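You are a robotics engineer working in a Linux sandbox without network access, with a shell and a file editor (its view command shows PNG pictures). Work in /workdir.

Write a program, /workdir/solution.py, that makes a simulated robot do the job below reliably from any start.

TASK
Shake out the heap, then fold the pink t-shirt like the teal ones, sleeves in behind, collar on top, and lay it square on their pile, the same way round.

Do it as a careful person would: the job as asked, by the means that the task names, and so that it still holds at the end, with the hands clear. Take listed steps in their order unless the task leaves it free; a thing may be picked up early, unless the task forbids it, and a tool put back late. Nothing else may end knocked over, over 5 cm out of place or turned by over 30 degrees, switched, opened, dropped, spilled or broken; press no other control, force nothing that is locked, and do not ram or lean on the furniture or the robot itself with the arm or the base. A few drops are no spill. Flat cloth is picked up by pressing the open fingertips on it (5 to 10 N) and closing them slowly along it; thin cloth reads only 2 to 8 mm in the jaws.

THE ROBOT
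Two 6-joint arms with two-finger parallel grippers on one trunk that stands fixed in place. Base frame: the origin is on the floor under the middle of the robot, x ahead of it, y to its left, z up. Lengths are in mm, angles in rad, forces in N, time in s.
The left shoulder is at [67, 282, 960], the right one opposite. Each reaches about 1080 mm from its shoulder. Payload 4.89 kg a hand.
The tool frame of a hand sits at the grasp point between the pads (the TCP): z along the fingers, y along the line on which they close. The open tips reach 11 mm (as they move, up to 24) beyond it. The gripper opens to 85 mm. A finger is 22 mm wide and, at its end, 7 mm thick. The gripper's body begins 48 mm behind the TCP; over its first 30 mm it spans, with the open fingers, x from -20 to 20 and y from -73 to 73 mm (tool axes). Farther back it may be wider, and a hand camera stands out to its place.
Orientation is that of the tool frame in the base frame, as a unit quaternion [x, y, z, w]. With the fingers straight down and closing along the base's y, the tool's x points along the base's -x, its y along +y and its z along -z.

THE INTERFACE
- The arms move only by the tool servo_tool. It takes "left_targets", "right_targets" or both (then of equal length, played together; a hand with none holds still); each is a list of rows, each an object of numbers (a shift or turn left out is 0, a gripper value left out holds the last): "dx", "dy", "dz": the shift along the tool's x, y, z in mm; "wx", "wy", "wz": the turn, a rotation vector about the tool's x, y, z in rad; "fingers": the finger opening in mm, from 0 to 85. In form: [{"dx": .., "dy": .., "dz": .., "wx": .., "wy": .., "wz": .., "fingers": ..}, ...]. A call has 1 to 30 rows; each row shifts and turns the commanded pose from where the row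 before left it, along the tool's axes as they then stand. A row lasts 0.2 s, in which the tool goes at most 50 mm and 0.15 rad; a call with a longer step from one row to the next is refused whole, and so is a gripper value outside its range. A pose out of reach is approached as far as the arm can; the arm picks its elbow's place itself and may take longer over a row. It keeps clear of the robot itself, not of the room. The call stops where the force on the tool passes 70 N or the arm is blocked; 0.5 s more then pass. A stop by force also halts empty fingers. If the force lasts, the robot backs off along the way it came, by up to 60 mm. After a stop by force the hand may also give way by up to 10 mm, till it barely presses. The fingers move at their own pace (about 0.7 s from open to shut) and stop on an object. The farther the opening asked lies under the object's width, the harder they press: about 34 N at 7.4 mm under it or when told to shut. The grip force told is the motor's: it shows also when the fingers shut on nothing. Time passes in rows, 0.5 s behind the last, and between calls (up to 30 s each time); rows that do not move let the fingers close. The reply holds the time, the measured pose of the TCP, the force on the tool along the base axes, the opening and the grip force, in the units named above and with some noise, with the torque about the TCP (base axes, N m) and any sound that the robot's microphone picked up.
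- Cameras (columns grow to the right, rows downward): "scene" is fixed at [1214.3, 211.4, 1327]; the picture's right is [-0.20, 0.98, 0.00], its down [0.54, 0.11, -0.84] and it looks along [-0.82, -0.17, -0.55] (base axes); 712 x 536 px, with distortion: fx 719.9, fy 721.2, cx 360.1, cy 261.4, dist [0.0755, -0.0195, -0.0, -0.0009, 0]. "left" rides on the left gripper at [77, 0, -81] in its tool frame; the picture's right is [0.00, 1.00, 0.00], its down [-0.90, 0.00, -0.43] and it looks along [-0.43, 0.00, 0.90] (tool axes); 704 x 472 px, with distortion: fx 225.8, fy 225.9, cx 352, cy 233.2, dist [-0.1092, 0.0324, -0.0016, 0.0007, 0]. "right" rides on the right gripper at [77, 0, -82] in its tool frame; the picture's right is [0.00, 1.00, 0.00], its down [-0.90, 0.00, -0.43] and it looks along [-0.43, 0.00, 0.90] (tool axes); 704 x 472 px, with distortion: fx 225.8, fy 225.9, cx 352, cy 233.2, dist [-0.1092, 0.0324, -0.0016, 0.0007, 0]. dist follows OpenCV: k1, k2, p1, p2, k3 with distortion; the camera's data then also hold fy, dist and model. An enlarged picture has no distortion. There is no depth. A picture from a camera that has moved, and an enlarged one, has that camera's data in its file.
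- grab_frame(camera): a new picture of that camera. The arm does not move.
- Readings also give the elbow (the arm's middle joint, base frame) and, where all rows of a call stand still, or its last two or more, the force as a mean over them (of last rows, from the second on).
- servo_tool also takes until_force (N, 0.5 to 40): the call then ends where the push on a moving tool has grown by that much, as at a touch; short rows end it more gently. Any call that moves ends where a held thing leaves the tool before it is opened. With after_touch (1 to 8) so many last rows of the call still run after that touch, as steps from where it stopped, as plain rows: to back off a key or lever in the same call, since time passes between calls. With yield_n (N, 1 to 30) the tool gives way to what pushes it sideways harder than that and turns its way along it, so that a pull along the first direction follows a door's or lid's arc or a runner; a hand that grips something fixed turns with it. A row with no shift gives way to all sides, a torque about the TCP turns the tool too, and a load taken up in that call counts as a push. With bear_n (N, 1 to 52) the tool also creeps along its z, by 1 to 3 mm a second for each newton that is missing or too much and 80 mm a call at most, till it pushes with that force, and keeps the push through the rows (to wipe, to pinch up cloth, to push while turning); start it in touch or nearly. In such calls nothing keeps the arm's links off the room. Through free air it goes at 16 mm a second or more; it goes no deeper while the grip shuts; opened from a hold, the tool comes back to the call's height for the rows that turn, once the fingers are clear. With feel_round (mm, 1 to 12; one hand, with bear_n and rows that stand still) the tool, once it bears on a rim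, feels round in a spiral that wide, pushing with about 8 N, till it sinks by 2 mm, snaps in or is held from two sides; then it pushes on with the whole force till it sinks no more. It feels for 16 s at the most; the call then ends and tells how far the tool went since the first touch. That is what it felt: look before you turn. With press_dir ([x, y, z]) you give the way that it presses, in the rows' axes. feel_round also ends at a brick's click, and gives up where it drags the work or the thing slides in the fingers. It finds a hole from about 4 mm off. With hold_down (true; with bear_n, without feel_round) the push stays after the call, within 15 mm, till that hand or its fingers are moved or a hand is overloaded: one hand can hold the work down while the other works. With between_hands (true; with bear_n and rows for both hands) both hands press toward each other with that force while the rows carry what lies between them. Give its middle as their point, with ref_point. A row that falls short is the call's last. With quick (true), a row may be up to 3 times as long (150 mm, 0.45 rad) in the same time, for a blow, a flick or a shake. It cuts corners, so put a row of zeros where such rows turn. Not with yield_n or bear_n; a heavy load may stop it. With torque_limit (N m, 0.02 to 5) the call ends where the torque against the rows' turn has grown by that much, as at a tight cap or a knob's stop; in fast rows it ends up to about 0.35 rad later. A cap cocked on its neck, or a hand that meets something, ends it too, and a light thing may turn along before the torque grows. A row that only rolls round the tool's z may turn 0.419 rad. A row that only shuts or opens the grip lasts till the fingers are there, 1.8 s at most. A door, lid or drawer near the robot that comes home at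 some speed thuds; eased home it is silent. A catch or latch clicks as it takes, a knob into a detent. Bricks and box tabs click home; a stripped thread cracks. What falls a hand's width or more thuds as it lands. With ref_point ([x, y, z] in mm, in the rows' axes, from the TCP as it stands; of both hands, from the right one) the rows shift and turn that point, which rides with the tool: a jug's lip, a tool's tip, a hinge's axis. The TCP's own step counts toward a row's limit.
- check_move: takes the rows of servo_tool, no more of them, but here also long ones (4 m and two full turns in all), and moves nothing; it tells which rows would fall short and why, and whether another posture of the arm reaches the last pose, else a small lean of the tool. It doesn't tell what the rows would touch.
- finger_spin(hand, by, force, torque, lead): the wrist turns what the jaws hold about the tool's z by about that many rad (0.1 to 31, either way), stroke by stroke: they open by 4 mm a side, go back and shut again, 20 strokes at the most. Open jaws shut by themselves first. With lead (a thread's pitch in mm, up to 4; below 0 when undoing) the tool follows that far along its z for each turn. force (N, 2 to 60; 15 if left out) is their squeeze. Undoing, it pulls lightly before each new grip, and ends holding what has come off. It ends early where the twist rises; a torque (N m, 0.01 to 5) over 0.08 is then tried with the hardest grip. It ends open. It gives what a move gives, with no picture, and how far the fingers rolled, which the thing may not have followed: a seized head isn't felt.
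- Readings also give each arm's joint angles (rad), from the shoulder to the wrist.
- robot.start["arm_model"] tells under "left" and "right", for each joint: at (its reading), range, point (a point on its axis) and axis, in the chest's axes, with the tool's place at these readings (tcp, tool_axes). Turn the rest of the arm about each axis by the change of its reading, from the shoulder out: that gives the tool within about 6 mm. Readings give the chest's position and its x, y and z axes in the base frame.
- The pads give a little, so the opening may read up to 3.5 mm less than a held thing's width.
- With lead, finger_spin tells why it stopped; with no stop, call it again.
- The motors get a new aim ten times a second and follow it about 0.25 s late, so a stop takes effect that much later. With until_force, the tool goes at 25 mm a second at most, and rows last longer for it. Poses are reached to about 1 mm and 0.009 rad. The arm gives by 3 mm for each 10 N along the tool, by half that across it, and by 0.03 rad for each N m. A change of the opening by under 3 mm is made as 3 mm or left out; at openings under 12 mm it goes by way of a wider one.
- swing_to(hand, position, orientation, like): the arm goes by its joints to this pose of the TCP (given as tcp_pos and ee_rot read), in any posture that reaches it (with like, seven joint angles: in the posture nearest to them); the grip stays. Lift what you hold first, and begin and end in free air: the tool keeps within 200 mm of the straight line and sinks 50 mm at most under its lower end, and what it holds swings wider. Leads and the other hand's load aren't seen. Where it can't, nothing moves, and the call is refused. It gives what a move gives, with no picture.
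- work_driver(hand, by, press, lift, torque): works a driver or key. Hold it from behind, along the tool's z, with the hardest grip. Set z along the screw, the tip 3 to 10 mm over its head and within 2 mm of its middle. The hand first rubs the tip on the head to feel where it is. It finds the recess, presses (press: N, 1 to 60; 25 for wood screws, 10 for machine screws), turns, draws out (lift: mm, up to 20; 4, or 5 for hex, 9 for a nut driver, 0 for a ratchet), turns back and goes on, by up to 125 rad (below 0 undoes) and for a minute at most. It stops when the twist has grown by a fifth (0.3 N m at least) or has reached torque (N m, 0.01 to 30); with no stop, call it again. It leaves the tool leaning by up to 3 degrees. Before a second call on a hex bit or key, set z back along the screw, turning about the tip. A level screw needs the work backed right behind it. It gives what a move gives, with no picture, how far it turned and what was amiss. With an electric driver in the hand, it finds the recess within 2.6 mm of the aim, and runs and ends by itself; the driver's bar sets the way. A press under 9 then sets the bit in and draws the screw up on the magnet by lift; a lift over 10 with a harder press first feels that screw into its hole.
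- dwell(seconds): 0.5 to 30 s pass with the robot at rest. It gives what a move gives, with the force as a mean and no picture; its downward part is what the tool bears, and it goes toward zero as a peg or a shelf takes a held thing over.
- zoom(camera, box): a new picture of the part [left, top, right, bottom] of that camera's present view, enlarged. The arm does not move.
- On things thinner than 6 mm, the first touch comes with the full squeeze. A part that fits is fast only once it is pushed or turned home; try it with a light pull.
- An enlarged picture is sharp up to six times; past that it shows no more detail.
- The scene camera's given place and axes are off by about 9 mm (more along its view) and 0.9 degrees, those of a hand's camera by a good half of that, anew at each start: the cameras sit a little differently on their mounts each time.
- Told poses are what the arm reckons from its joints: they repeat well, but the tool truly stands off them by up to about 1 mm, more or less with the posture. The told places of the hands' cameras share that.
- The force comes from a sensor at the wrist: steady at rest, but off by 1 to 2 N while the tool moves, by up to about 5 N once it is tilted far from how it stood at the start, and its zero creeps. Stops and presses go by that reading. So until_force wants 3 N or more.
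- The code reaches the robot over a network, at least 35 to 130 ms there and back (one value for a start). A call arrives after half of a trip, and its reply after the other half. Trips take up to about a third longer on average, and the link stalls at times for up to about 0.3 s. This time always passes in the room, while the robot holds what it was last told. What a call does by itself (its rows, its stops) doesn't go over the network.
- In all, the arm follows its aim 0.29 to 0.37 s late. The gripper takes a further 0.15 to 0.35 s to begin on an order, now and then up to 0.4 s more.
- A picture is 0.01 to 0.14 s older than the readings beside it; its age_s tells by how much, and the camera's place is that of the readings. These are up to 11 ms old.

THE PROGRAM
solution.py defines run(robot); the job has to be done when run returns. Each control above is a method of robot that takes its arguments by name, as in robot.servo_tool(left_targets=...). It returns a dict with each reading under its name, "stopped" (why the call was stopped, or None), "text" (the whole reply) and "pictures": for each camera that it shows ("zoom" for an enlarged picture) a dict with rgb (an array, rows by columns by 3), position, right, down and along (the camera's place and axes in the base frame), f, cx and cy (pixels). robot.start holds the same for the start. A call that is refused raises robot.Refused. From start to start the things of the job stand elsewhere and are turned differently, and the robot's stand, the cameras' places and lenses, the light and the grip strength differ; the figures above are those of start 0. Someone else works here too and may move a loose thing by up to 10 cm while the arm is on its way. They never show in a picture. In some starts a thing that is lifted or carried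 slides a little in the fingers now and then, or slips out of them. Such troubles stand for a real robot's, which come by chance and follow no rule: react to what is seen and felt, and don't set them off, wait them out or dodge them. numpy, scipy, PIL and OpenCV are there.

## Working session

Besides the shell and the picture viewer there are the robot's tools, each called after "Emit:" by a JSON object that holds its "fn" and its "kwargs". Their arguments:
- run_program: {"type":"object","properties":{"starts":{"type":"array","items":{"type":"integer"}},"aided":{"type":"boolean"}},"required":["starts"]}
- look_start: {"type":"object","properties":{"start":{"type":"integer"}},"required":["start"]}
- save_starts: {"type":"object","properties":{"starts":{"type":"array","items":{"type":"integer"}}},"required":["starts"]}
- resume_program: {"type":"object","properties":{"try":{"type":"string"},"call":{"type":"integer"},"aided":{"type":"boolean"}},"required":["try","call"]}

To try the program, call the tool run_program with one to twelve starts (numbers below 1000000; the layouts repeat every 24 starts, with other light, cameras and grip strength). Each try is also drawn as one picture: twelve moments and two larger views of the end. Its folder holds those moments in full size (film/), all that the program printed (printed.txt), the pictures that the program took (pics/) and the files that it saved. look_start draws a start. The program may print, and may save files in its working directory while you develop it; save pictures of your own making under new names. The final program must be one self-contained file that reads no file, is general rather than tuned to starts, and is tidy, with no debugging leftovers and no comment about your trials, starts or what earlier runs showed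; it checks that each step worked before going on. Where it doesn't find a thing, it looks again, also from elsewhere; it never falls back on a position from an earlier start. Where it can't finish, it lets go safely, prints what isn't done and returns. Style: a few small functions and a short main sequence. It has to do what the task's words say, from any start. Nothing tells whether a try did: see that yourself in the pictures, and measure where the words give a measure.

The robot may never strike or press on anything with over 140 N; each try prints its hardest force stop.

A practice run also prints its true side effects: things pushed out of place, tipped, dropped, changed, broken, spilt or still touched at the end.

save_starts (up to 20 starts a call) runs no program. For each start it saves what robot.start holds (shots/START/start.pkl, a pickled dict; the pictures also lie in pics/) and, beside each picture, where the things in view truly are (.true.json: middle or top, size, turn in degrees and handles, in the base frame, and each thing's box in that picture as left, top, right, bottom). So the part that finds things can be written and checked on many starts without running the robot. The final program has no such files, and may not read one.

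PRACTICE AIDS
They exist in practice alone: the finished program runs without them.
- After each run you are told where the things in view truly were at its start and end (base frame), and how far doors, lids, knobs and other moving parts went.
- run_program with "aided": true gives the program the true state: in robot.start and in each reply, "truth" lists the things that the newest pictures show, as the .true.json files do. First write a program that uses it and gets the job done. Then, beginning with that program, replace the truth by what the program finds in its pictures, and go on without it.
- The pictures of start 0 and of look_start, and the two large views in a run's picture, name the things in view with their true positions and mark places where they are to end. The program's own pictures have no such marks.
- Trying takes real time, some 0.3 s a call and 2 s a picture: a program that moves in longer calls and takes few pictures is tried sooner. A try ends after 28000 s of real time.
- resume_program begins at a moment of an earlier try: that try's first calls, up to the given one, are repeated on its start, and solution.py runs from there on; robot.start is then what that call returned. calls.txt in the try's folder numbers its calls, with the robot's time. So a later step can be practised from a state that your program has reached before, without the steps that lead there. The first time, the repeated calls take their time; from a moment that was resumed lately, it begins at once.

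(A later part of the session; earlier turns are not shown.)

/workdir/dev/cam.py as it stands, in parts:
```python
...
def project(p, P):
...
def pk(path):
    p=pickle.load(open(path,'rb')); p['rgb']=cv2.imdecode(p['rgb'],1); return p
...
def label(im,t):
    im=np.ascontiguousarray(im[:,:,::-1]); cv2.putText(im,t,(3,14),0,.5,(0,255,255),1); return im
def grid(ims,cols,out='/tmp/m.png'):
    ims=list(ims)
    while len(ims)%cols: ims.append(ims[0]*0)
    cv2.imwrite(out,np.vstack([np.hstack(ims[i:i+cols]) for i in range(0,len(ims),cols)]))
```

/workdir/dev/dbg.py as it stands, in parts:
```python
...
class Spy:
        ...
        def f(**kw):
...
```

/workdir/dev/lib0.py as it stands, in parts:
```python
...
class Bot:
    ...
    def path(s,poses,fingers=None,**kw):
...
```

Emit:
{"fn": "run_program", "kwargs": {"starts": [294,332,342,379,390,425,438,475,486,524,534,569], "aided": true}}

```text
start 294: the program ran to its end; ended at 128 s after 73 calls; force stops 0; side effects: none; picture: runs/008_start294/film.png
truly, at the start (base frame, mm): pink t-shirt middle [595.0, -149.0, 773.0], its own corners (two of the hem, then the upper outer ends) [[578.0, -55.0, 746.0], [554.0, -141.0, 742.0], [520.0, -225.0, 742.0], [691.0, -116.0, 741.0]], the middle of its top edge [626.0, -241.0, 755.0], 23% lying open; folded teal t-shirt middle [551.0, 271.0, 779.0], turned -178.0 degrees; folded teal t-shirt middle [546.0, 264.0, 759.0], turned 179.0 degrees; laundry board middle [547.0, 264.0, 744.0], turned -179.0 degrees
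truly, at the end (base frame, mm): pink t-shirt middle [567.0, -94.0, 748.0], its own corners (two of the hem, then the upper outer ends) [[644.0, -298.0, 759.0], [483.0, -263.0, 771.0], [510.0, 1.0, 761.0], [642.0, -24.0, 765.0]], the middle of its top edge [568.0, 83.0, 742.0], 62% lying open; folded teal t-shirt middle [551.0, 271.0, 779.0], turned -178.0 degrees; folded teal t-shirt middle [546.0, 264.0, 759.0], turned 179.0 degrees; laundry board middle [547.0, 264.0, 744.0], turned -179.0 degrees

start 332: the program ran to its end; ended at 136 s after 80 calls; force stops 0; side effects: none; picture: runs/008_start332/film.png
truly, at the start (base frame, mm): pink t-shirt middle [420.0, 11.0, 773.0], its own corners (two of the hem, then the upper outer ends) [[425.0, 106.0, 746.0], [382.0, 28.0, 742.0], [330.0, -45.0, 742.0], [521.0, 21.0, 741.0]], the middle of its top edge [429.0, -85.0, 755.0], 23% lying open; folded teal t-shirt middle [456.0, 429.0, 779.0], turned -178.0 degrees; folded teal t-shirt middle [451.0, 423.0, 759.0], turned 179.0 degrees; laundry board middle [452.0, 422.0, 744.0], turned -179.0 degrees
truly, at the end (base frame, mm): pink t-shirt middle [452.0, 438.0, 802.0], its own corners (two of the hem, then the upper outer ends) [[559.0, 360.0, 791.0], [351.0, 373.0, 763.0], [384.0, 389.0, 798.0], [515.0, 427.0, 799.0]], the middle of its top edge [454.0, 335.0, 791.0], 33% lying open; folded teal t-shirt middle [456.0, 429.0, 779.0], turned -178.0 degrees; folded teal t-shirt middle [451.0, 423.0, 759.0], turned 179.0 degrees; laundry board middle [452.0, 422.0, 744.0], turned -179.0 degrees

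start 342: the program ran to its end; ended at 125 s after 77 calls; force stops 0; side effects: none; picture: runs/008_start342/film.png
truly, at the start (base frame, mm): pink t-shirt middle [595.0, -150.0, 773.0], its own corners (two of the hem, then the upper outer ends) [[578.0, -56.0, 746.0], [554.0, -141.0, 742.0], [520.0, -225.0, 742.0], [691.0, -116.0, 741.0]], the middle of its top edge [626.0, -241.0, 755.0], 23% lying open; folded teal t-shirt middle [551.0, 271.0, 779.0], turned -178.0 degrees; folded teal t-shirt middle [546.0, 264.0, 759.0], turned 179.0 degrees; laundry board middle [547.0, 264.0, 744.0], turned -179.0 degrees
truly, at the end (base frame, mm): pink t-shirt middle [548.0, 166.0, 776.0], its own corners (two of the hem, then the upper outer ends) [[514.0, 32.0, 749.0], [387.0, 161.0, 744.0], [575.0, 345.0, 791.0], [572.0, 114.0, 759.0]], the middle of its top edge [595.0, 145.0, 787.0], 45% lying open; folded teal t-shirt middle [551.0, 271.0, 779.0], turned -178.0 degrees; folded teal t-shirt middle [546.0, 264.0, 759.0], turned 179.0 degrees; laundry board middle [547.0, 264.0, 744.0], turned -179.0 degrees

start 379: the program ran to its end; ended at 114 s after 68 calls; force stops 0; side effects: none; picture: runs/008_start379/film.png
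truly, at the start (base frame, mm): pink t-shirt middle [587.0, 67.0, 773.0], its own corners (two of the hem, then the upper outer ends) [[561.0, 159.0, 746.0], [545.0, 71.0, 742.0], [518.0, -14.0, 742.0], [679.0, 109.0, 741.0]], the middle of its top edge [624.0, -21.0, 755.0], 23% lying open; folded teal t-shirt middle [607.0, 459.0, 779.0], turned 174.0 degrees; folded teal t-shirt middle [601.0, 454.0, 759.0], turned 171.0 degrees; laundry board middle [602.0, 453.0, 744.0], turned 172.0 degrees
truly, at the end (base frame, mm): pink t-shirt middle [615.0, 460.0, 801.0], its own corners (two of the hem, then the upper outer ends) [[677.0, 329.0, 805.0], [516.0, 348.0, 802.0], [563.0, 446.0, 794.0], [680.0, 515.0, 806.0]], the middle of its top edge [605.0, 387.0, 797.0], 34% lying open; folded teal t-shirt middle [618.0, 419.0, 779.0], turned 168.0 degrees; folded teal t-shirt middle [612.0, 414.0, 759.0], turned 166.0 degrees; laundry board middle [611.0, 407.0, 744.0], turned 168.0 degrees

start 390: the program ran to its end; ended at 141 s after 83 calls; force stops 0; side effects: none; picture: runs/008_start390/film.png
truly, at the start (base frame, mm): pink t-shirt middle [595.0, -150.0, 773.0], its own corners (two of the hem, then the upper outer ends) [[578.0, -56.0, 746.0], [554.0, -141.0, 742.0], [520.0, -225.0, 742.0], [691.0, -116.0, 741.0]], the middle of its top edge [626.0, -241.0, 755.0], 23% lying open; folded teal t-shirt middle [551.0, 271.0, 779.0], turned -178.0 degrees; folded teal t-shirt middle [546.0, 264.0, 759.0], turned 179.0 degrees; laundry board middle [547.0, 264.0, 744.0], turned -179.0 degrees
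truly, at the end (base frame, mm): pink t-shirt middle [538.0, 285.0, 782.0], its own corners (two of the hem, then the upper outer ends) [[592.0, 204.0, 767.0], [505.0, 194.0, 768.0], [535.0, 275.0, 784.0], [563.0, 266.0, 773.0]], the middle of its top edge [519.0, 268.0, 810.0], 19% lying open; laundry board middle [547.0, 264.0, 744.0], turned -179.0 degrees; folded teal t-shirt middle [551.0, 446.0, 775.0], turned 176.0 degrees; folded teal t-shirt middle [544.0, 428.0, 756.0], turned 174.0 degrees

start 425: the program ran to its end; ended at 134 s after 83 calls; force stops 0; side effects: none; picture: runs/008_start425/film.png
truly, at the start (base frame, mm): pink t-shirt middle [473.0, -171.0, 773.0], its own corners (two of the hem, then the upper outer ends) [[526.0, -91.0, 746.0], [449.0, -136.0, 742.0], [367.0, -173.0, 742.0], [565.0, -213.0, 741.0]], the middle of its top edge [431.0, -258.0, 755.0], 23% lying open; folded teal t-shirt middle [736.0, 169.0, 779.0], turned 148.0 degrees
truly, at the end (base frame, mm): pink t-shirt middle [689.0, 124.0, 794.0], its own corners (two of the hem, then the upper outer ends) [[730.0, -42.0, 742.0], [517.0, 120.0, 742.0], [624.0, 112.0, 780.0], [752.0, 152.0, 811.0]], the middle of its top edge [759.0, 244.0, 792.0], 40% lying open; folded teal t-shirt middle [733.0, 156.0, 779.0], turned 146.0 degrees; folded teal t-shirt middle [730.0, 154.0, 759.0], turned 142.0 degrees; laundry board middle [718.0, 144.0, 744.0], turned 147.0 degrees

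start 438: the program ran to its end; ended at 132 s after 76 calls; force stops 0; side effects: none; picture: runs/008_start438/film.png
truly, at the start (base frame, mm): pink t-shirt middle [595.0, -149.0, 773.0], its own corners (two of the hem, then the upper outer ends) [[578.0, -55.0, 746.0], [554.0, -141.0, 742.0], [520.0, -225.0, 742.0], [691.0, -116.0, 741.0]], the middle of its top edge [626.0, -241.0, 755.0], 23% lying open; folded teal t-shirt middle [551.0, 271.0, 779.0], turned -178.0 degrees; folded teal t-shirt middle [546.0, 264.0, 759.0], turned 179.0 degrees; laundry board middle [547.0, 264.0, 744.0], turned -179.0 degrees
truly, at the end (base frame, mm): pink t-shirt middle [553.0, 272.0, 818.0], its own corners (two of the hem, then the upper outer ends) [[501.0, 162.0, 805.0], [551.0, 229.0, 836.0], [461.0, 259.0, 791.0], [563.0, 312.0, 827.0]], the middle of its top edge [581.0, 316.0, 793.0], 19% lying open; folded teal t-shirt middle [551.0, 271.0, 779.0], turned -178.0 degrees; folded teal t-shirt middle [546.0, 264.0, 759.0], turned 179.0 degrees; laundry board middle [547.0, 264.0, 744.0], turned -179.0 degrees

start 475: the program ran to its end; ended at 143 s after 81 calls; force stops 0; side effects: none; picture: runs/008_start475/film.png
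truly, at the start (base frame, mm): pink t-shirt middle [587.0, 67.0, 773.0], its own corners (two of the hem, then the upper outer ends) [[561.0, 159.0, 746.0], [545.0, 71.0, 742.0], [518.0, -14.0, 742.0], [679.0, 109.0, 741.0]], the middle of its top edge [624.0, -21.0, 755.0], 23% lying open; folded teal t-shirt middle [607.0, 459.0, 779.0], turned 174.0 degrees; folded teal t-shirt middle [601.0, 454.0, 759.0], turned 171.0 degrees; laundry board middle [602.0, 453.0, 744.0], turned 172.0 degrees
truly, at the end (base frame, mm): pink t-shirt middle [609.0, 110.0, 747.0], its own corners (two of the hem, then the upper outer ends) [[683.0, -68.0, 753.0], [562.0, -88.0, 759.0], [463.0, 195.0, 741.0], [660.0, 173.0, 763.0]], the middle of its top edge [626.0, 284.0, 746.0], 64% lying open; folded teal t-shirt middle [610.0, 443.0, 779.0], turned 173.0 degrees; folded teal t-shirt middle [604.0, 438.0, 759.0], turned 170.0 degrees; laundry board middle [608.0, 427.0, 744.0], turned 171.0 degrees

start 486: the program ran to its end; ended at 156 s after 97 calls; force stops 0; side effects: none; picture: runs/008_start486/film.png
truly, at the start (base frame, mm): pink t-shirt middle [595.0, -149.0, 773.0], its own corners (two of the hem, then the upper outer ends) [[578.0, -55.0, 746.0], [554.0, -141.0, 742.0], [520.0, -225.0, 742.0], [691.0, -116.0, 741.0]], the middle of its top edge [626.0, -241.0, 755.0], 23% lying open; folded teal t-shirt middle [551.0, 271.0, 779.0], turned -178.0 degrees; folded teal t-shirt middle [546.0, 264.0, 759.0], turned 179.0 degrees; laundry board middle [547.0, 264.0, 744.0], turned -179.0 degrees
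truly, at the end (base frame, mm): pink t-shirt middle [556.0, 268.0, 798.0], its own corners (two of the hem, then the upper outer ends) [[687.0, 162.0, 743.0], [534.0, 156.0, 779.0], [526.0, 304.0, 804.0], [582.0, 243.0, 811.0]], the middle of its top edge [524.0, 215.0, 809.0], 34% lying open; folded teal t-shirt middle [540.0, 274.0, 779.0], turned -180.0 degrees; folded teal t-shirt middle [537.0, 248.0, 759.0], turned 176.0 degrees; laundry board middle [537.0, 249.0, 744.0], turned 177.0 degrees

start 524: the program ran to its end; ended at 163 s after 101 calls; force stops 1, the hardest at 70 N; side effects: tee board was pushed out of place; picture: runs/008_start524/film.png
truly, at the start (base frame, mm): pink t-shirt middle [420.0, 11.0, 773.0], its own corners (two of the hem, then the upper outer ends) [[425.0, 106.0, 746.0], [382.0, 28.0, 742.0], [330.0, -45.0, 742.0], [521.0, 21.0, 741.0]], the middle of its top edge [429.0, -85.0, 755.0], 23% lying open; folded teal t-shirt middle [456.0, 429.0, 779.0], turned -178.0 degrees; folded teal t-shirt middle [451.0, 423.0, 759.0], turned 179.0 degrees; laundry board middle [452.0, 422.0, 744.0], turned -179.0 degrees
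truly, at the end (base frame, mm): pink t-shirt middle [504.0, 201.0, 767.0], its own corners (two of the hem, then the upper outer ends) [[629.0, 54.0, 754.0], [492.0, 34.0, 754.0], [440.0, 233.0, 776.0], [533.0, 261.0, 799.0]], the middle of its top edge [469.0, 308.0, 791.0], 51% lying open; folded teal t-shirt middle [468.0, 364.0, 779.0], turned -178.0 degrees; folded teal t-shirt middle [464.0, 357.0, 759.0], turned 180.0 degrees; laundry board middle [468.0, 317.0, 744.0], turned -178.0 degrees

start 534: the program ran to its end; ended at 137 s after 79 calls; force stops 0; side effects: none; picture: runs/008_start534/film.png
truly, at the start (base frame, mm): pink t-shirt middle [595.0, -150.0, 773.0], its own corners (two of the hem, then the upper outer ends) [[578.0, -56.0, 746.0], [554.0, -141.0, 742.0], [520.0, -225.0, 742.0], [691.0, -116.0, 741.0]], the middle of its top edge [626.0, -241.0, 755.0], 23% lying open; folded teal t-shirt middle [551.0, 271.0, 779.0], turned -178.0 degrees; folded teal t-shirt middle [546.0, 264.0, 759.0], turned 179.0 degrees; laundry board middle [547.0, 264.0, 744.0], turned -179.0 degrees
truly, at the end (base frame, mm): pink t-shirt middle [552.0, 278.0, 798.0], its own corners (two of the hem, then the upper outer ends) [[632.0, 190.0, 783.0], [503.0, 194.0, 788.0], [550.0, 300.0, 797.0], [612.0, 280.0, 795.0]], the middle of its top edge [554.0, 187.0, 778.0], 32% lying open; folded teal t-shirt middle [547.0, 316.0, 779.0], turned -177.0 degrees; folded teal t-shirt middle [546.0, 265.0, 759.0], turned 179.0 degrees; laundry board middle [547.0, 264.0, 744.0], turned -179.0 degrees

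start 569: the program ran to its end; ended at 125 s after 70 calls; force stops 0; side effects: none; picture: runs/008_start569/film.png
truly, at the start (base frame, mm): pink t-shirt middle [473.0, -171.0, 773.0], its own corners (two of the hem, then the upper outer ends) [[526.0, -91.0, 746.0], [449.0, -136.0, 742.0], [367.0, -173.0, 742.0], [565.0, -213.0, 741.0]], the middle of its top edge [431.0, -258.0, 755.0], 23% lying open; folded teal t-shirt middle [736.0, 169.0, 779.0], turned 148.0 degrees; folded teal t-shirt middle [728.0, 166.0, 759.0], turned 145.0 degrees; laundry board middle [729.0, 165.0, 744.0], turned 147.0 degrees
truly, at the end (base frame, mm): pink t-shirt middle [741.0, 174.0, 785.0], its own corners (two of the hem, then the upper outer ends) [[702.0, 87.0, 764.0], [666.0, 152.0, 765.0], [719.0, 184.0, 791.0], [766.0, 168.0, 770.0]], the middle of its top edge [683.0, 118.0, 799.0], 21% lying open; laundry board middle [729.0, 165.0, 744.0], turned 147.0 degrees; folded teal t-shirt middle [808.0, 316.0, 776.0], turned 160.0 degrees; folded teal t-shirt middle [795.0, 292.0, 758.0], turned 157.0 degrees
```

```bash
cd /workdir && cat > dev/looks.py <<'EOF'
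import sys,re; sys.path.insert(0,'/workdir/dev')
from cam import *
def view(p,c,z,turn,half=270,res=2.):
    s=np.arange(half,-half,-res); A,B=np.meshgrid(s,s,indexing='ij'); ca,sa=np.cos(turn),np.sin(turn)
    u,v=project(p,np.stack([c[0]+A*ca-B*sa,c[1]+A*sa+B*ca,np.full(A.shape,z)],-1))
    return cv2.remap(p['rgb'],u.astype('f4'),v.astype('f4'),cv2.INTER_AREA)
def looks(d):
    out=[]
    for l in open(d+'/log.txt'):
        if l.startswith('LOOK'):
            t=l.split(); f=glob.glob(f'{d}/p{int(t[2]):03d}_*.pkl')
            if f: out.append((t[1],pk(f[0]),(float(t[4]),float(t[5])),float(t[6]),float(t[7])))
    return out
def var(d):
    v=[l for l in open(d+'/log.txt') if l.startswith('variant')]
    return v[0].strip()[8:] if v else ''
def runs(n): return sorted(glob.glob(f'/workdir/runs/{int(n):03d}_*'),key=lambda s:int(re.findall(r'start(\d+)',s)[0]))
if __name__=='__main__':
    import argparse; A=argparse.ArgumentParser(); A.add_argument('n'); A.add_argument('sel',nargs='*',type=int); A.add_argument('-t',default=''); A.add_argument('-r',type=float,default=2.); A.add_argument('-c',type=int,default=0); A.add_argument('-H',type=int,default=270); A=A.parse_args(); rows=[]
    for i,d in enumerate(runs(A.n)):
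        if A.sel and i not in A.sel: continue
        r=[]
        for tag,p,c,z,turn in looks(d):
            if A.t and tag not in A.t.split(','): continue
            r.append(label(view(p,c,z+2,turn,A.H,A.r),tag+(' '+d.split('start')[1]+' '+var(d) if not r else '')))
        if r: rows.append(r)
    if A.c: grid([im for r in rows for im in r],A.c)
    else:
        m=max(map(len,rows)); grid([im for r in rows for im in r+[rows[0][0]*0]*(m-len(r))],m)
EOF
python3 dev/looks.py 8 0 1 2 3 4 5 -t laid,flat,strip,strip2,half,placed; grep -h "err" runs/008_*/log.txt
```

```text
tips err [-9  7] [22 21]
hem err [array([0, 7], dtype=int32), array([6, 6], dtype=int32)]
tips err [-7  0] [20  8]
hem err [array([-7, -3], dtype=int32), array([ 5, -1], dtype=int32)]
tips err [-18   3] [12 18]
hem err [array([-8,  1], dtype=int32), array([-3,  0], dtype=int32)]
tips err [-12   3] [11 15]
hem err [array([0, 3], dtype=int32), array([0, 6], dtype=int32)]
tips err [-9 -3] [15 11]
hem err [array([ 1, -2], dtype=int32), array([ 1, -2], dtype=int32)]
tips err [-12   9] [19 -3]
hem err [array([7, 2], dtype=int32), array([3, 3], dtype=int32)]
tips err [-16 -14] [13  1]
hem err [array([ -5, -16], dtype=int32), array([ -1, -16], dtype=int32)]
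tips err [-19   1] [11 18]
hem err [array([-16,  -1], dtype=int32), array([-1,  0], dtype=int32)]
tips err [-7  1] [19 13]
hem err [array([2, 1], dtype=int32), array([4, 0], dtype=int32)]
tips err [ -7 -10] [22 -2]
hem err [array([  5, -11], dtype=int32), array([  6, -13], dtype=int32)]
tips err [-7  0] [19 12]
hem err [array([3, 2], dtype=int32), array([ 1, -1], dtype=int32)]
tips err [-15   9] [14  0]
hem err [array([11, -3], dtype=int32), array([9, 0], dtype=int32)]
```

View /tmp/m.png

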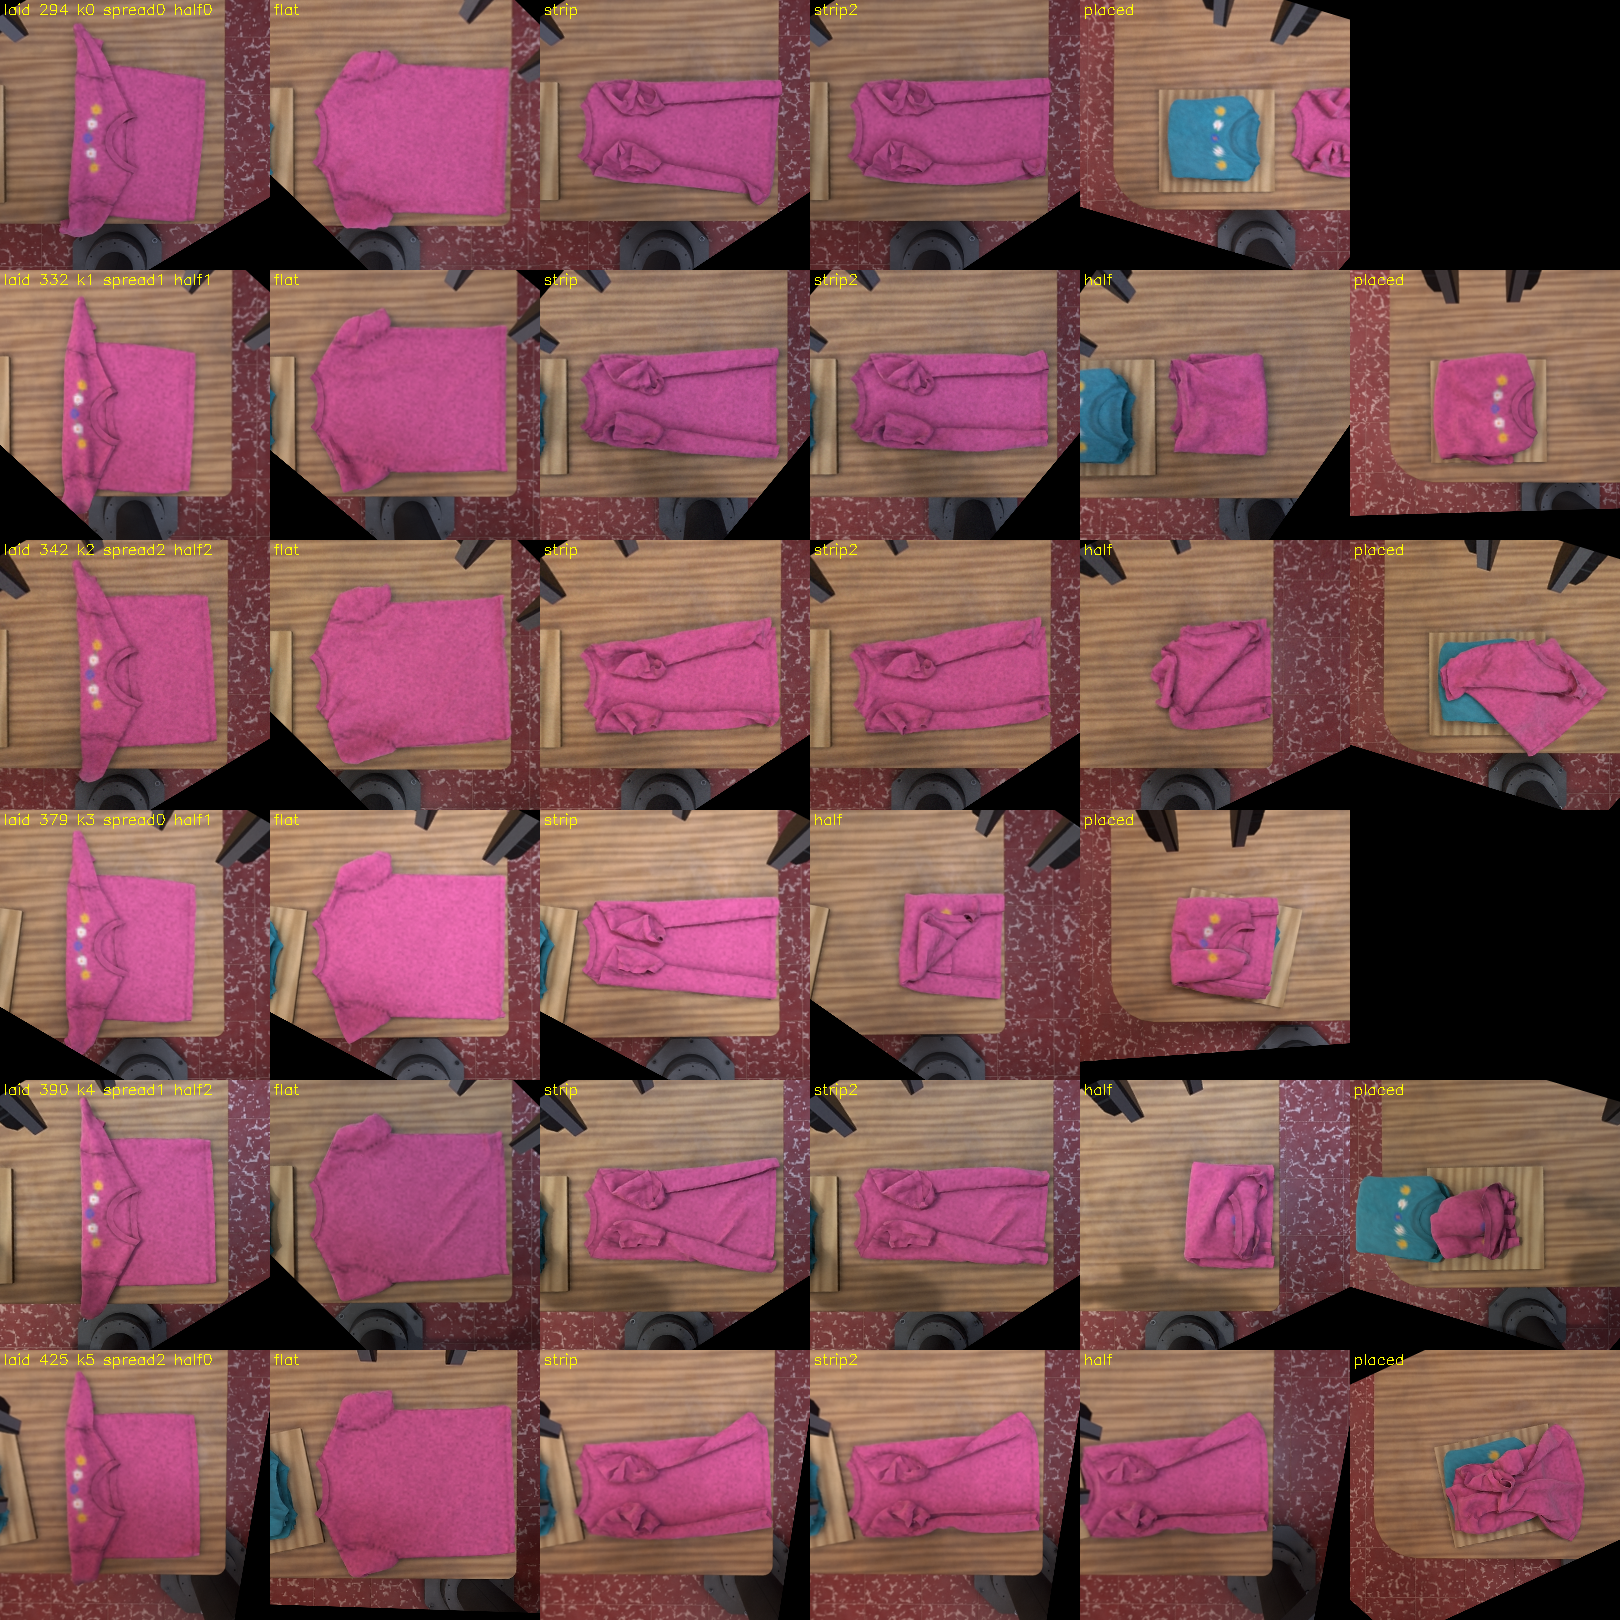

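```bash
cd /workdir && python3 dev/looks.py 8 6 7 8 9 10 11 -t flat,strip,half,near,corner,placed; for s in 294 425 475; do echo $s; grep -v "^     T" runs/008_start$s/log.txt | awk '/frame/{c++} c>=2' | cut -c1-230 | head -12; done
```

```text
294
frame [ 575.72813371 -292.75394894] [-0.0348995   0.99939083] 402.2976467782442 209.47232157961025
plan [2.4, 2.8] 0
65 t 112.3 dt3 rows 7 l:[634.7, 108.9, 808.5] F[0.6, 0.4, -0.7] w44.1 g0.1 r:[495.1, 102.4, 809.5] F[0.8, 0.1, 0.5] w44.4 g0.1 
66 t 113.5 dt5 rows 2 l:[633.8, 108.3, 771.5] F[-6.9, 2.6, 29.0] w46.4 g5.1 r:[494.4, 103.3, 765.9] F[-2.1, -0.9, 9.0] w44.7 g0.7 
67 t 115.5 dt17 rows 3 l:[635.4, 85.7, 767.1] F[0.3, 1.1, 10.3] w0.0 g21.7 r:[495.3, 82.7, 766.1] F[-0.5, 4.1, 6.7] w0.0 g21.6 
68 t 122.2 dt24 rows 30 l:[617.6, 352.3, 960.9] F[0.0, -0.6, -0.5] w0.0 g21.6 r:[483.0, 341.1, 962.0] F[0.0, 0.5, 1.1] w0.0 g21.7 
69 t 124.0 dt4 rows 5 l:[623.2, 207.0, 834.9] F[0.7, 0.1, -0.6] w0.0 g22.0 r:[488.3, 195.7, 836.4] F[0.5, 0.0, 0.0] w0.0 g22.2 
70 t 125.5 dt2 rows 1 l:[623.1, 207.2, 834.7] F[0.4, 0.4, -0.4] w24.1 g0.0 r:[488.4, 195.8, 836.3] F[0.7, 0.0, 0.5] w24.1 g0.1 
71 t 127.9 dt3 rows 8 l:[582.5, 261.0, 1114.3] F[0.7, 0.0, 0.3] w24.1 g0.0 r:[472.7, -292.7, 1083.3] F[0.1, -0.1, 0.2] w24.1 g0.2 
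LOOK placed 72 at 551 271 795 0.000
72 zoom {'camera': 'left', 'box': [150, 0, 550, 290]}
73 grab_frame {'camera': 'scene'}
425
frame [ 411.64950076 -244.22790494] [0.44619946 0.89493354] 390.7203115201201 232.04515703191964
plan [3.3, 1.4] 1
66 t 106.6 dt4 rows 8 l:[528.2, 129.4, 810.1] F[-0.7, -0.6, 0.5] w44.9 g0.2 r:[644.2, 72.6, 810.1] F[1.5, 1.5, 0.8] w44.4 g0.2 
67 t 107.7 dt7 rows 2 l:[528.6, 129.6, 761.7] F[-0.4, -0.1, 0.4] w44.9 g0.1 r:[644.8, 75.0, 770.2] F[-1.0, 6.4, 18.6] w46.4 g5.3 
68 t 109.6 dt19 rows 3 l:[518.3, 110.1, 764.2] F[-1.0, 0.0, -0.1] w0.0 g33.5 r:[637.0, 54.6, 775.3] F[2.9, 4.8, 22.8] w0.0 g32.1 
69 t 110.8 dt13 rows 13 l:[497.9, 68.0, 839.3] F[-0.5, -0.3, -0.5] w0.0 g33.2 r:[610.8, 8.2, 839.5] F[1.2, 1.0, -1.3] w0.0 g34.2 stopped in row 3 (right hand): the held thing left the tool; the commanded pose is now the measured o
70 t 112.3 dt2 rows 1 l:[497.7, 67.8, 839.5] F[-0.8, -0.6, -0.2] w24.0 g0.1 r:[610.6, 8.3, 839.7] F[0.7, 1.6, -1.7] w24.0 g0.1 
71 t 114.6 dt3 rows 8 l:[490.0, 419.8, 1084.2] F[-0.4, -0.3, -0.4] w24.0 g0.0 r:[483.2, -131.2, 1118.9] F[0.3, 0.7, -0.5] w24.0 g0.3 
LOOK half 72 at 460 -145 740 -0.785
72 zoom {'camera': 'right', 'box': [150, 0, 550, 290]}
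plan [0.0, 0.0, 0.0] 0
73 t 118.0 dt5 rows 9 l:[585.5, -25.8, 809.2] F[-1.0, 0.0, -0.3] w85.1 g0.0 r:[472.7, -547.4, 1085.1] F[1.0, 0.9, -0.6] w84.7 g0.1 
475
frame [626.08901154 -89.55389295] [-0.12186934  0.99254615] 403.2466731016425 209.7407070570319
plan [3.5, 2.6] 1
65 t 118.2 dt5 rows 11 l:[502.3, 298.2, 805.1] F[-0.1, 0.6, -0.5] w43.9 g0.0 r:[634.1, 312.9, 808.9] F[0.0, 0.4, -0.6] w44.5 g0.1 
66 t 119.3 dt7 rows 2 l:[501.6, 297.3, 763.8] F[-0.8, 2.5, 13.9] w44.7 g1.6 r:[635.5, 315.8, 771.3] F[-0.3, 1.6, 14.7] w46.8 g2.6 
67 t 121.2 dt24 rows 3 l:[503.6, 274.8, 765.8] F[-0.6, 1.0, 0.8] w0.0 g17.4 r:[637.8, 293.8, 774.8] F[-1.2, 0.7, 3.1] w0.0 g11.3 stopped in row 3 (left hand): the held thing left the tool; the commanded pose is now the measured on
68 t 122.5 dt9 rows 15 l:[512.1, 240.3, 820.3] F[0.1, 0.8, -0.4] w0.0 g17.7 r:[644.9, 256.9, 825.0] F[-0.3, 0.4, -0.1] w0.0 g16.7 stopped in row 3 (right hand): the held thing left the tool; the commanded pose is now the measured 
69 t 124.0 dt3 rows 1 l:[512.3, 240.4, 820.2] F[0.0, 1.0, -0.7] w23.9 g0.0 r:[645.0, 257.0, 824.9] F[-0.1, 0.3, -0.2] w23.9 g0.1 
70 t 126.6 dt4 rows 9 l:[470.0, 547.2, 1084.5] F[0.0, -0.1, 0.4] w23.9 g0.0 r:[634.1, 36.2, 1119.5] F[-0.3, 0.5, -0.8] w23.9 g0.1 
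LOOK half 71 at 612 19 740 0.000
71 zoom {'camera': 'right', 'box': [150, 0, 550, 290]}
plan [0.0, 0.0, 0.0] 0
72 t 129.5 dt5 rows 10 l:[455.9, 277.2, 809.1] F[-0.3, -0.1, 0.5] w54.1 g0.1 r:[471.6, -292.5, 1085.4] F[-0.2, 0.4, -0.2] w54.1 g0.0 
```

View /tmp/m.png

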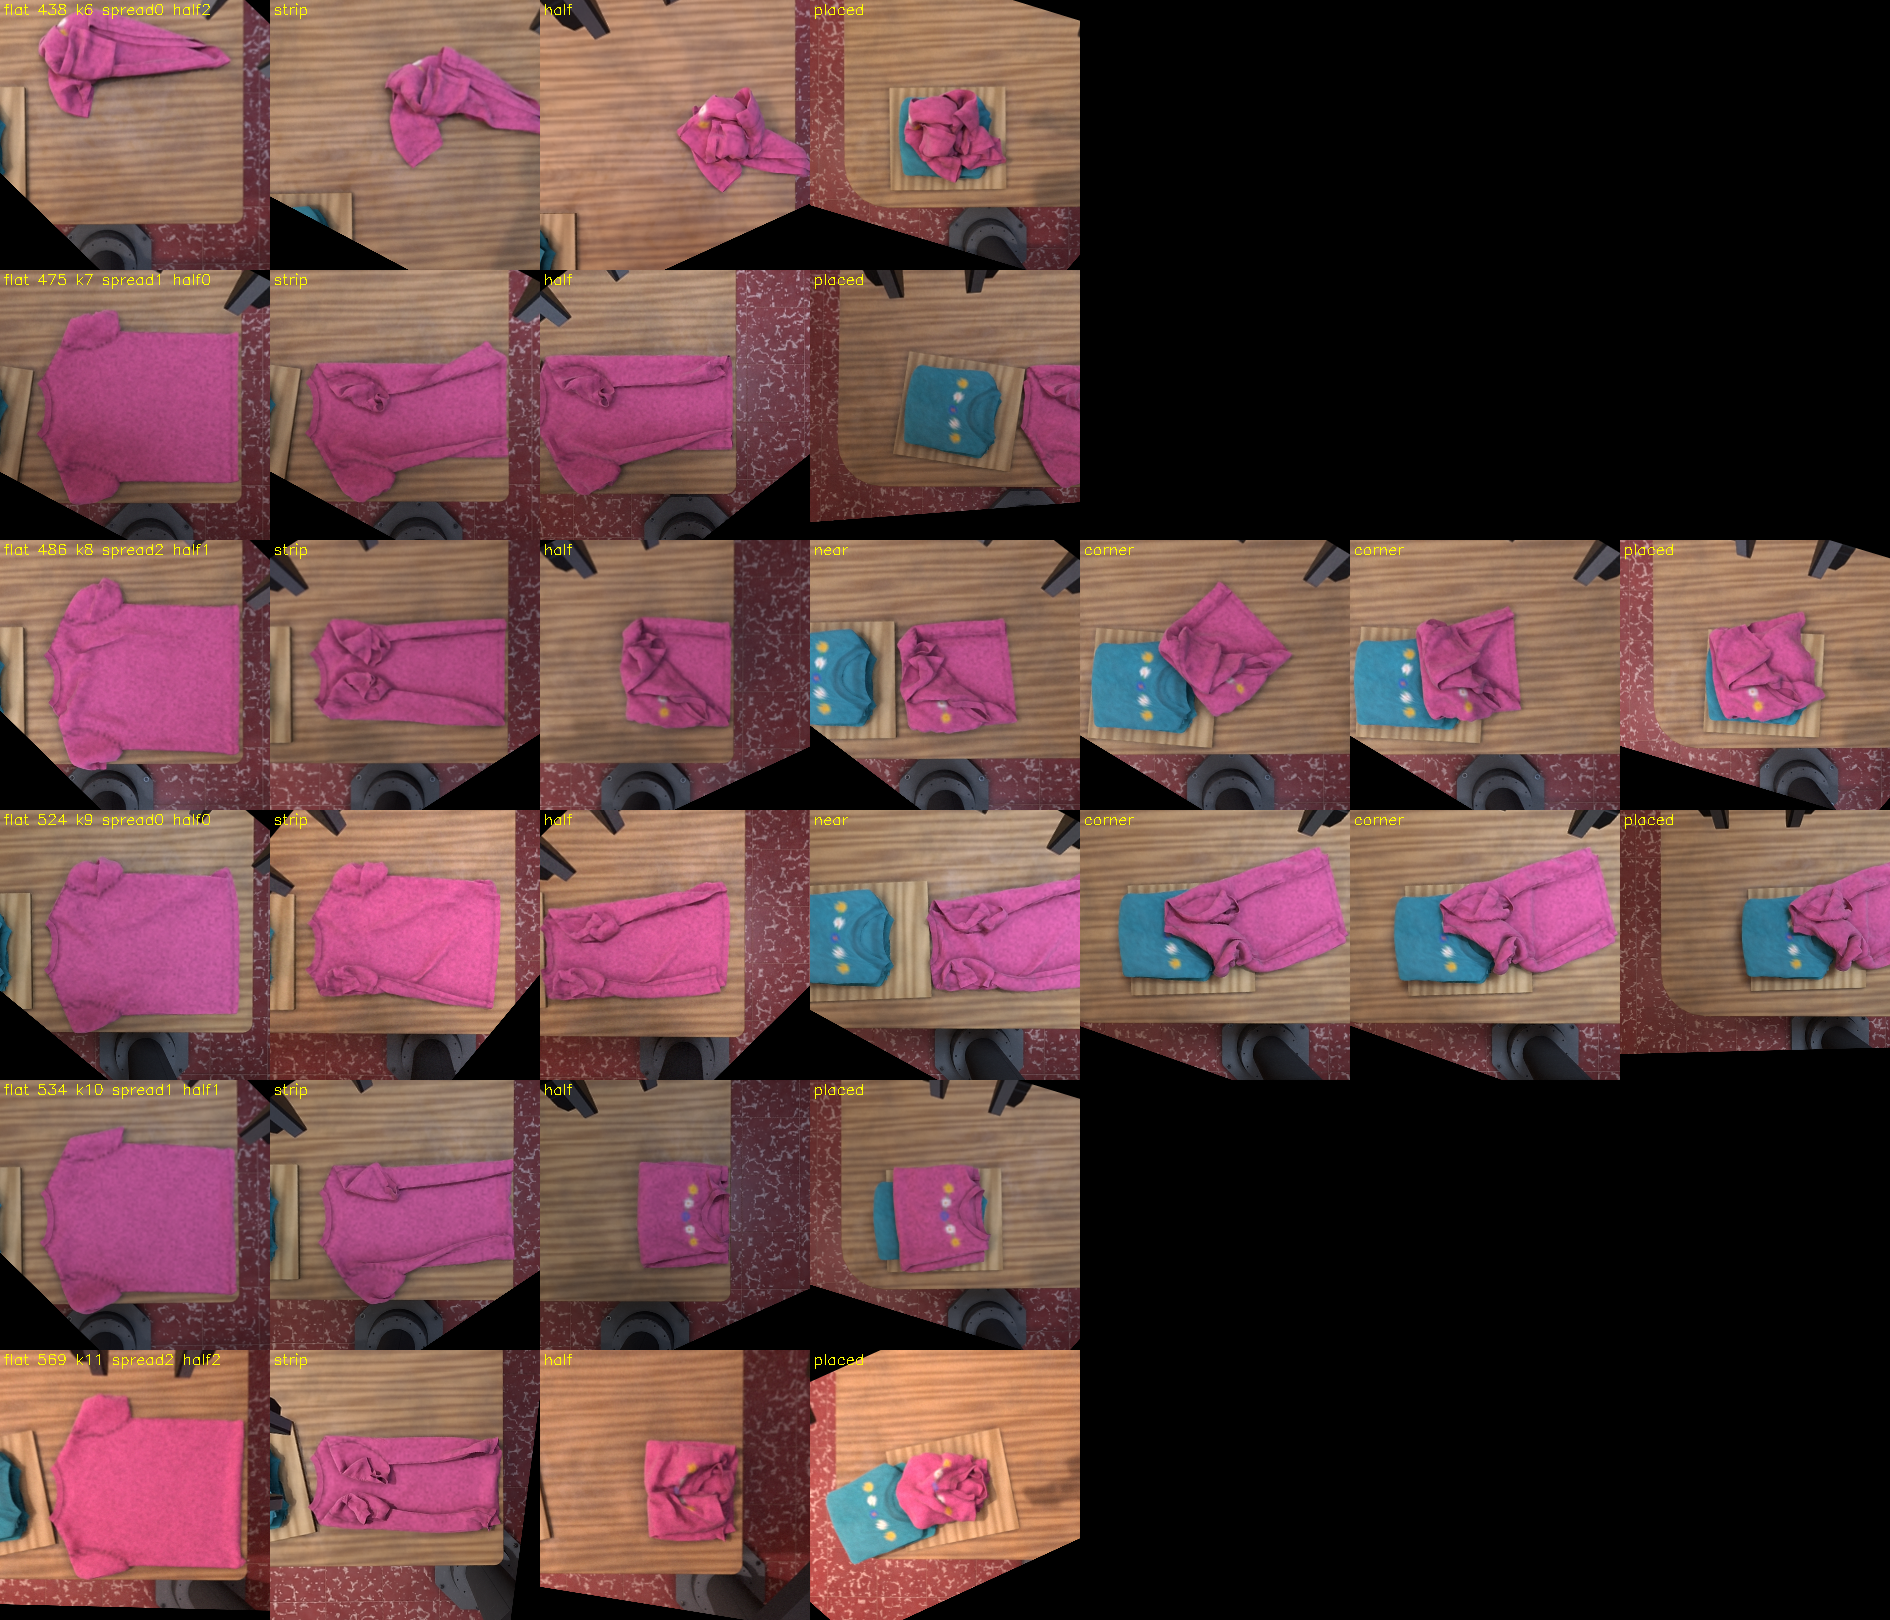

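```bash
cd /workdir && python3 dev/looks.py 8 1 3 10 -t half,placed -r 0.8 -H 190 -c 6 && python3 - <<'EOF'
import sys; sys.path.insert(0,'/workdir/dev')
from cam import *
top=cv2.imread('/tmp/m.png'); top=cv2.resize(top,(1920,320),interpolation=cv2.INTER_AREA)
ims=[]
for s in (379,332,534):
    for f in sorted(glob.glob(f'/workdir/runs/008_start{s}/p*_scene.pkl')):
        p=pk(f); u,v=project(p,{379:[607,400,800],332:[456,429,800],534:[551,271,800]}[s]); d=np.linalg.norm(p['position']-np.array([600,400,800])); r=p['f']*260/d
        M=np.array([[240/r,0,240-u*240/r],[0,240/r,200-v*240/r]]); ims.append(label(cv2.warpAffine(p['rgb'],M,(480,400),flags=cv2.INTER_CUBIC),str(s)))
cv2.imwrite('/tmp/m.png',np.vstack([top,np.hstack(ims[:4])]))
EOF
grep -v "^     T" runs/008_start379/log.txt | cut -c1-200 | tail -22; grep -h " w0.0 \|left the tool" runs/008_*/log.txt | wc -l
```

```text
50 t 88.3 dt3 rows 6 l:[696.1, 284.6, 809.1] F[0.9, 1.2, 0.2] w54.1 g0.0 
51 t 90.8 dt4 rows 9 r:[545.4, 284.1, 808.2] F[0.8, 1.1, 0.0] w54.1 g0.1 
52 t 92.0 dt10 rows 2 l:[696.5, 285.3, 767.8] F[-5.1, 5.7, 20.6] w55.9 g5.9 r:[545.4, 284.6, 762.6] F[-0.1, 0.4, 2.1] w54.1 g0.6 
53 t 94.0 dt31 rows 3 l:[698.3, 259.8, 773.1] F[-0.7, 9.5, 23.3] w2.1 g35.6 r:[545.8, 257.6, 765.8] F[-0.1, 1.3, 2.6] w0.0 g26.4 
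54 t 97.3 dt45 rows 13 l:[695.7, -36.2, 788.1] F[0.4, 1.0, 0.8] w2.1 g35.4 r:[546.6, -35.8, 788.6] F[0.2, 1.2, -0.8] w0.0 g26.6 
55 t 98.7 dt13 rows 1 l:[695.6, -36.1, 787.8] F[0.4, 1.0, 0.8] w23.9 g0.1 r:[546.6, -36.0, 788.5] F[0.2, 1.1, -0.6] w23.9 g0.0 
56 t 99.6 dt7 rows 1 l:[695.3, -36.3, 839.2] F[0.6, 1.4, 0.9] w23.9 g0.1 r:[546.4, -36.0, 839.8] F[0.2, 1.1, -1.2] w23.9 g0.1 
57 t 101.7 dt5 rows 7 l:[642.7, 12.0, 1119.1] F[0.0, 0.7, -0.7] w23.9 g0.1 r:[490.9, -419.8, 1085.2] F[0.1, 0.8, -0.1] w23.9 g0.1 
LOOK half 58 at 620 27 740 0.000
58 zoom {'camera': 'left', 'box': [150, 0, 550, 290]}
plan [0.0, 0.0, 0.0] 0
59 t 103.6 dt2 rows 5 l:[625.1, 119.3, 809.9] F[0.6, 0.6, 0.8] w54.1 g0.0 
60 t 104.8 dt9 rows 2 l:[626.0, 118.3, 764.6] F[0.9, -0.8, 8.8] w54.9 g2.7 
61 t 106.1 dt18 rows 3 l:[626.4, 92.4, 769.3] F[-0.4, 3.5, 12.3] w3.1 g35.8 
62 t 109.4 dt69 rows 13 l:[601.5, 405.5, 873.8] F[0.0, -0.3, 0.0] w3.1 g35.7 
63 grab_frame {'camera': 'scene'}
64 t 111.0 dt36 rows 4 l:[615.2, 535.0, 825.7] F[0.0, -0.3, 0.1] w3.1 g35.7 
65 t 112.4 dt26 rows 1 l:[615.2, 535.0, 825.5] F[0.2, 0.2, -0.2] w29.9 g0.2 
66 t 114.1 dt25 rows 5 l:[640.0, 460.5, 1113.8] F[1.0, 0.3, -0.6] w29.9 g0.0 r:[471.8, -293.2, 1085.5] F[-0.3, 0.3, -0.6] w23.9 g0.2 
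LOOK placed 67 at 607 459 795 0.000
67 zoom {'camera': 'left', 'box': [150, 0, 550, 290]}
68 grab_frame {'camera': 'scene'}
71
```

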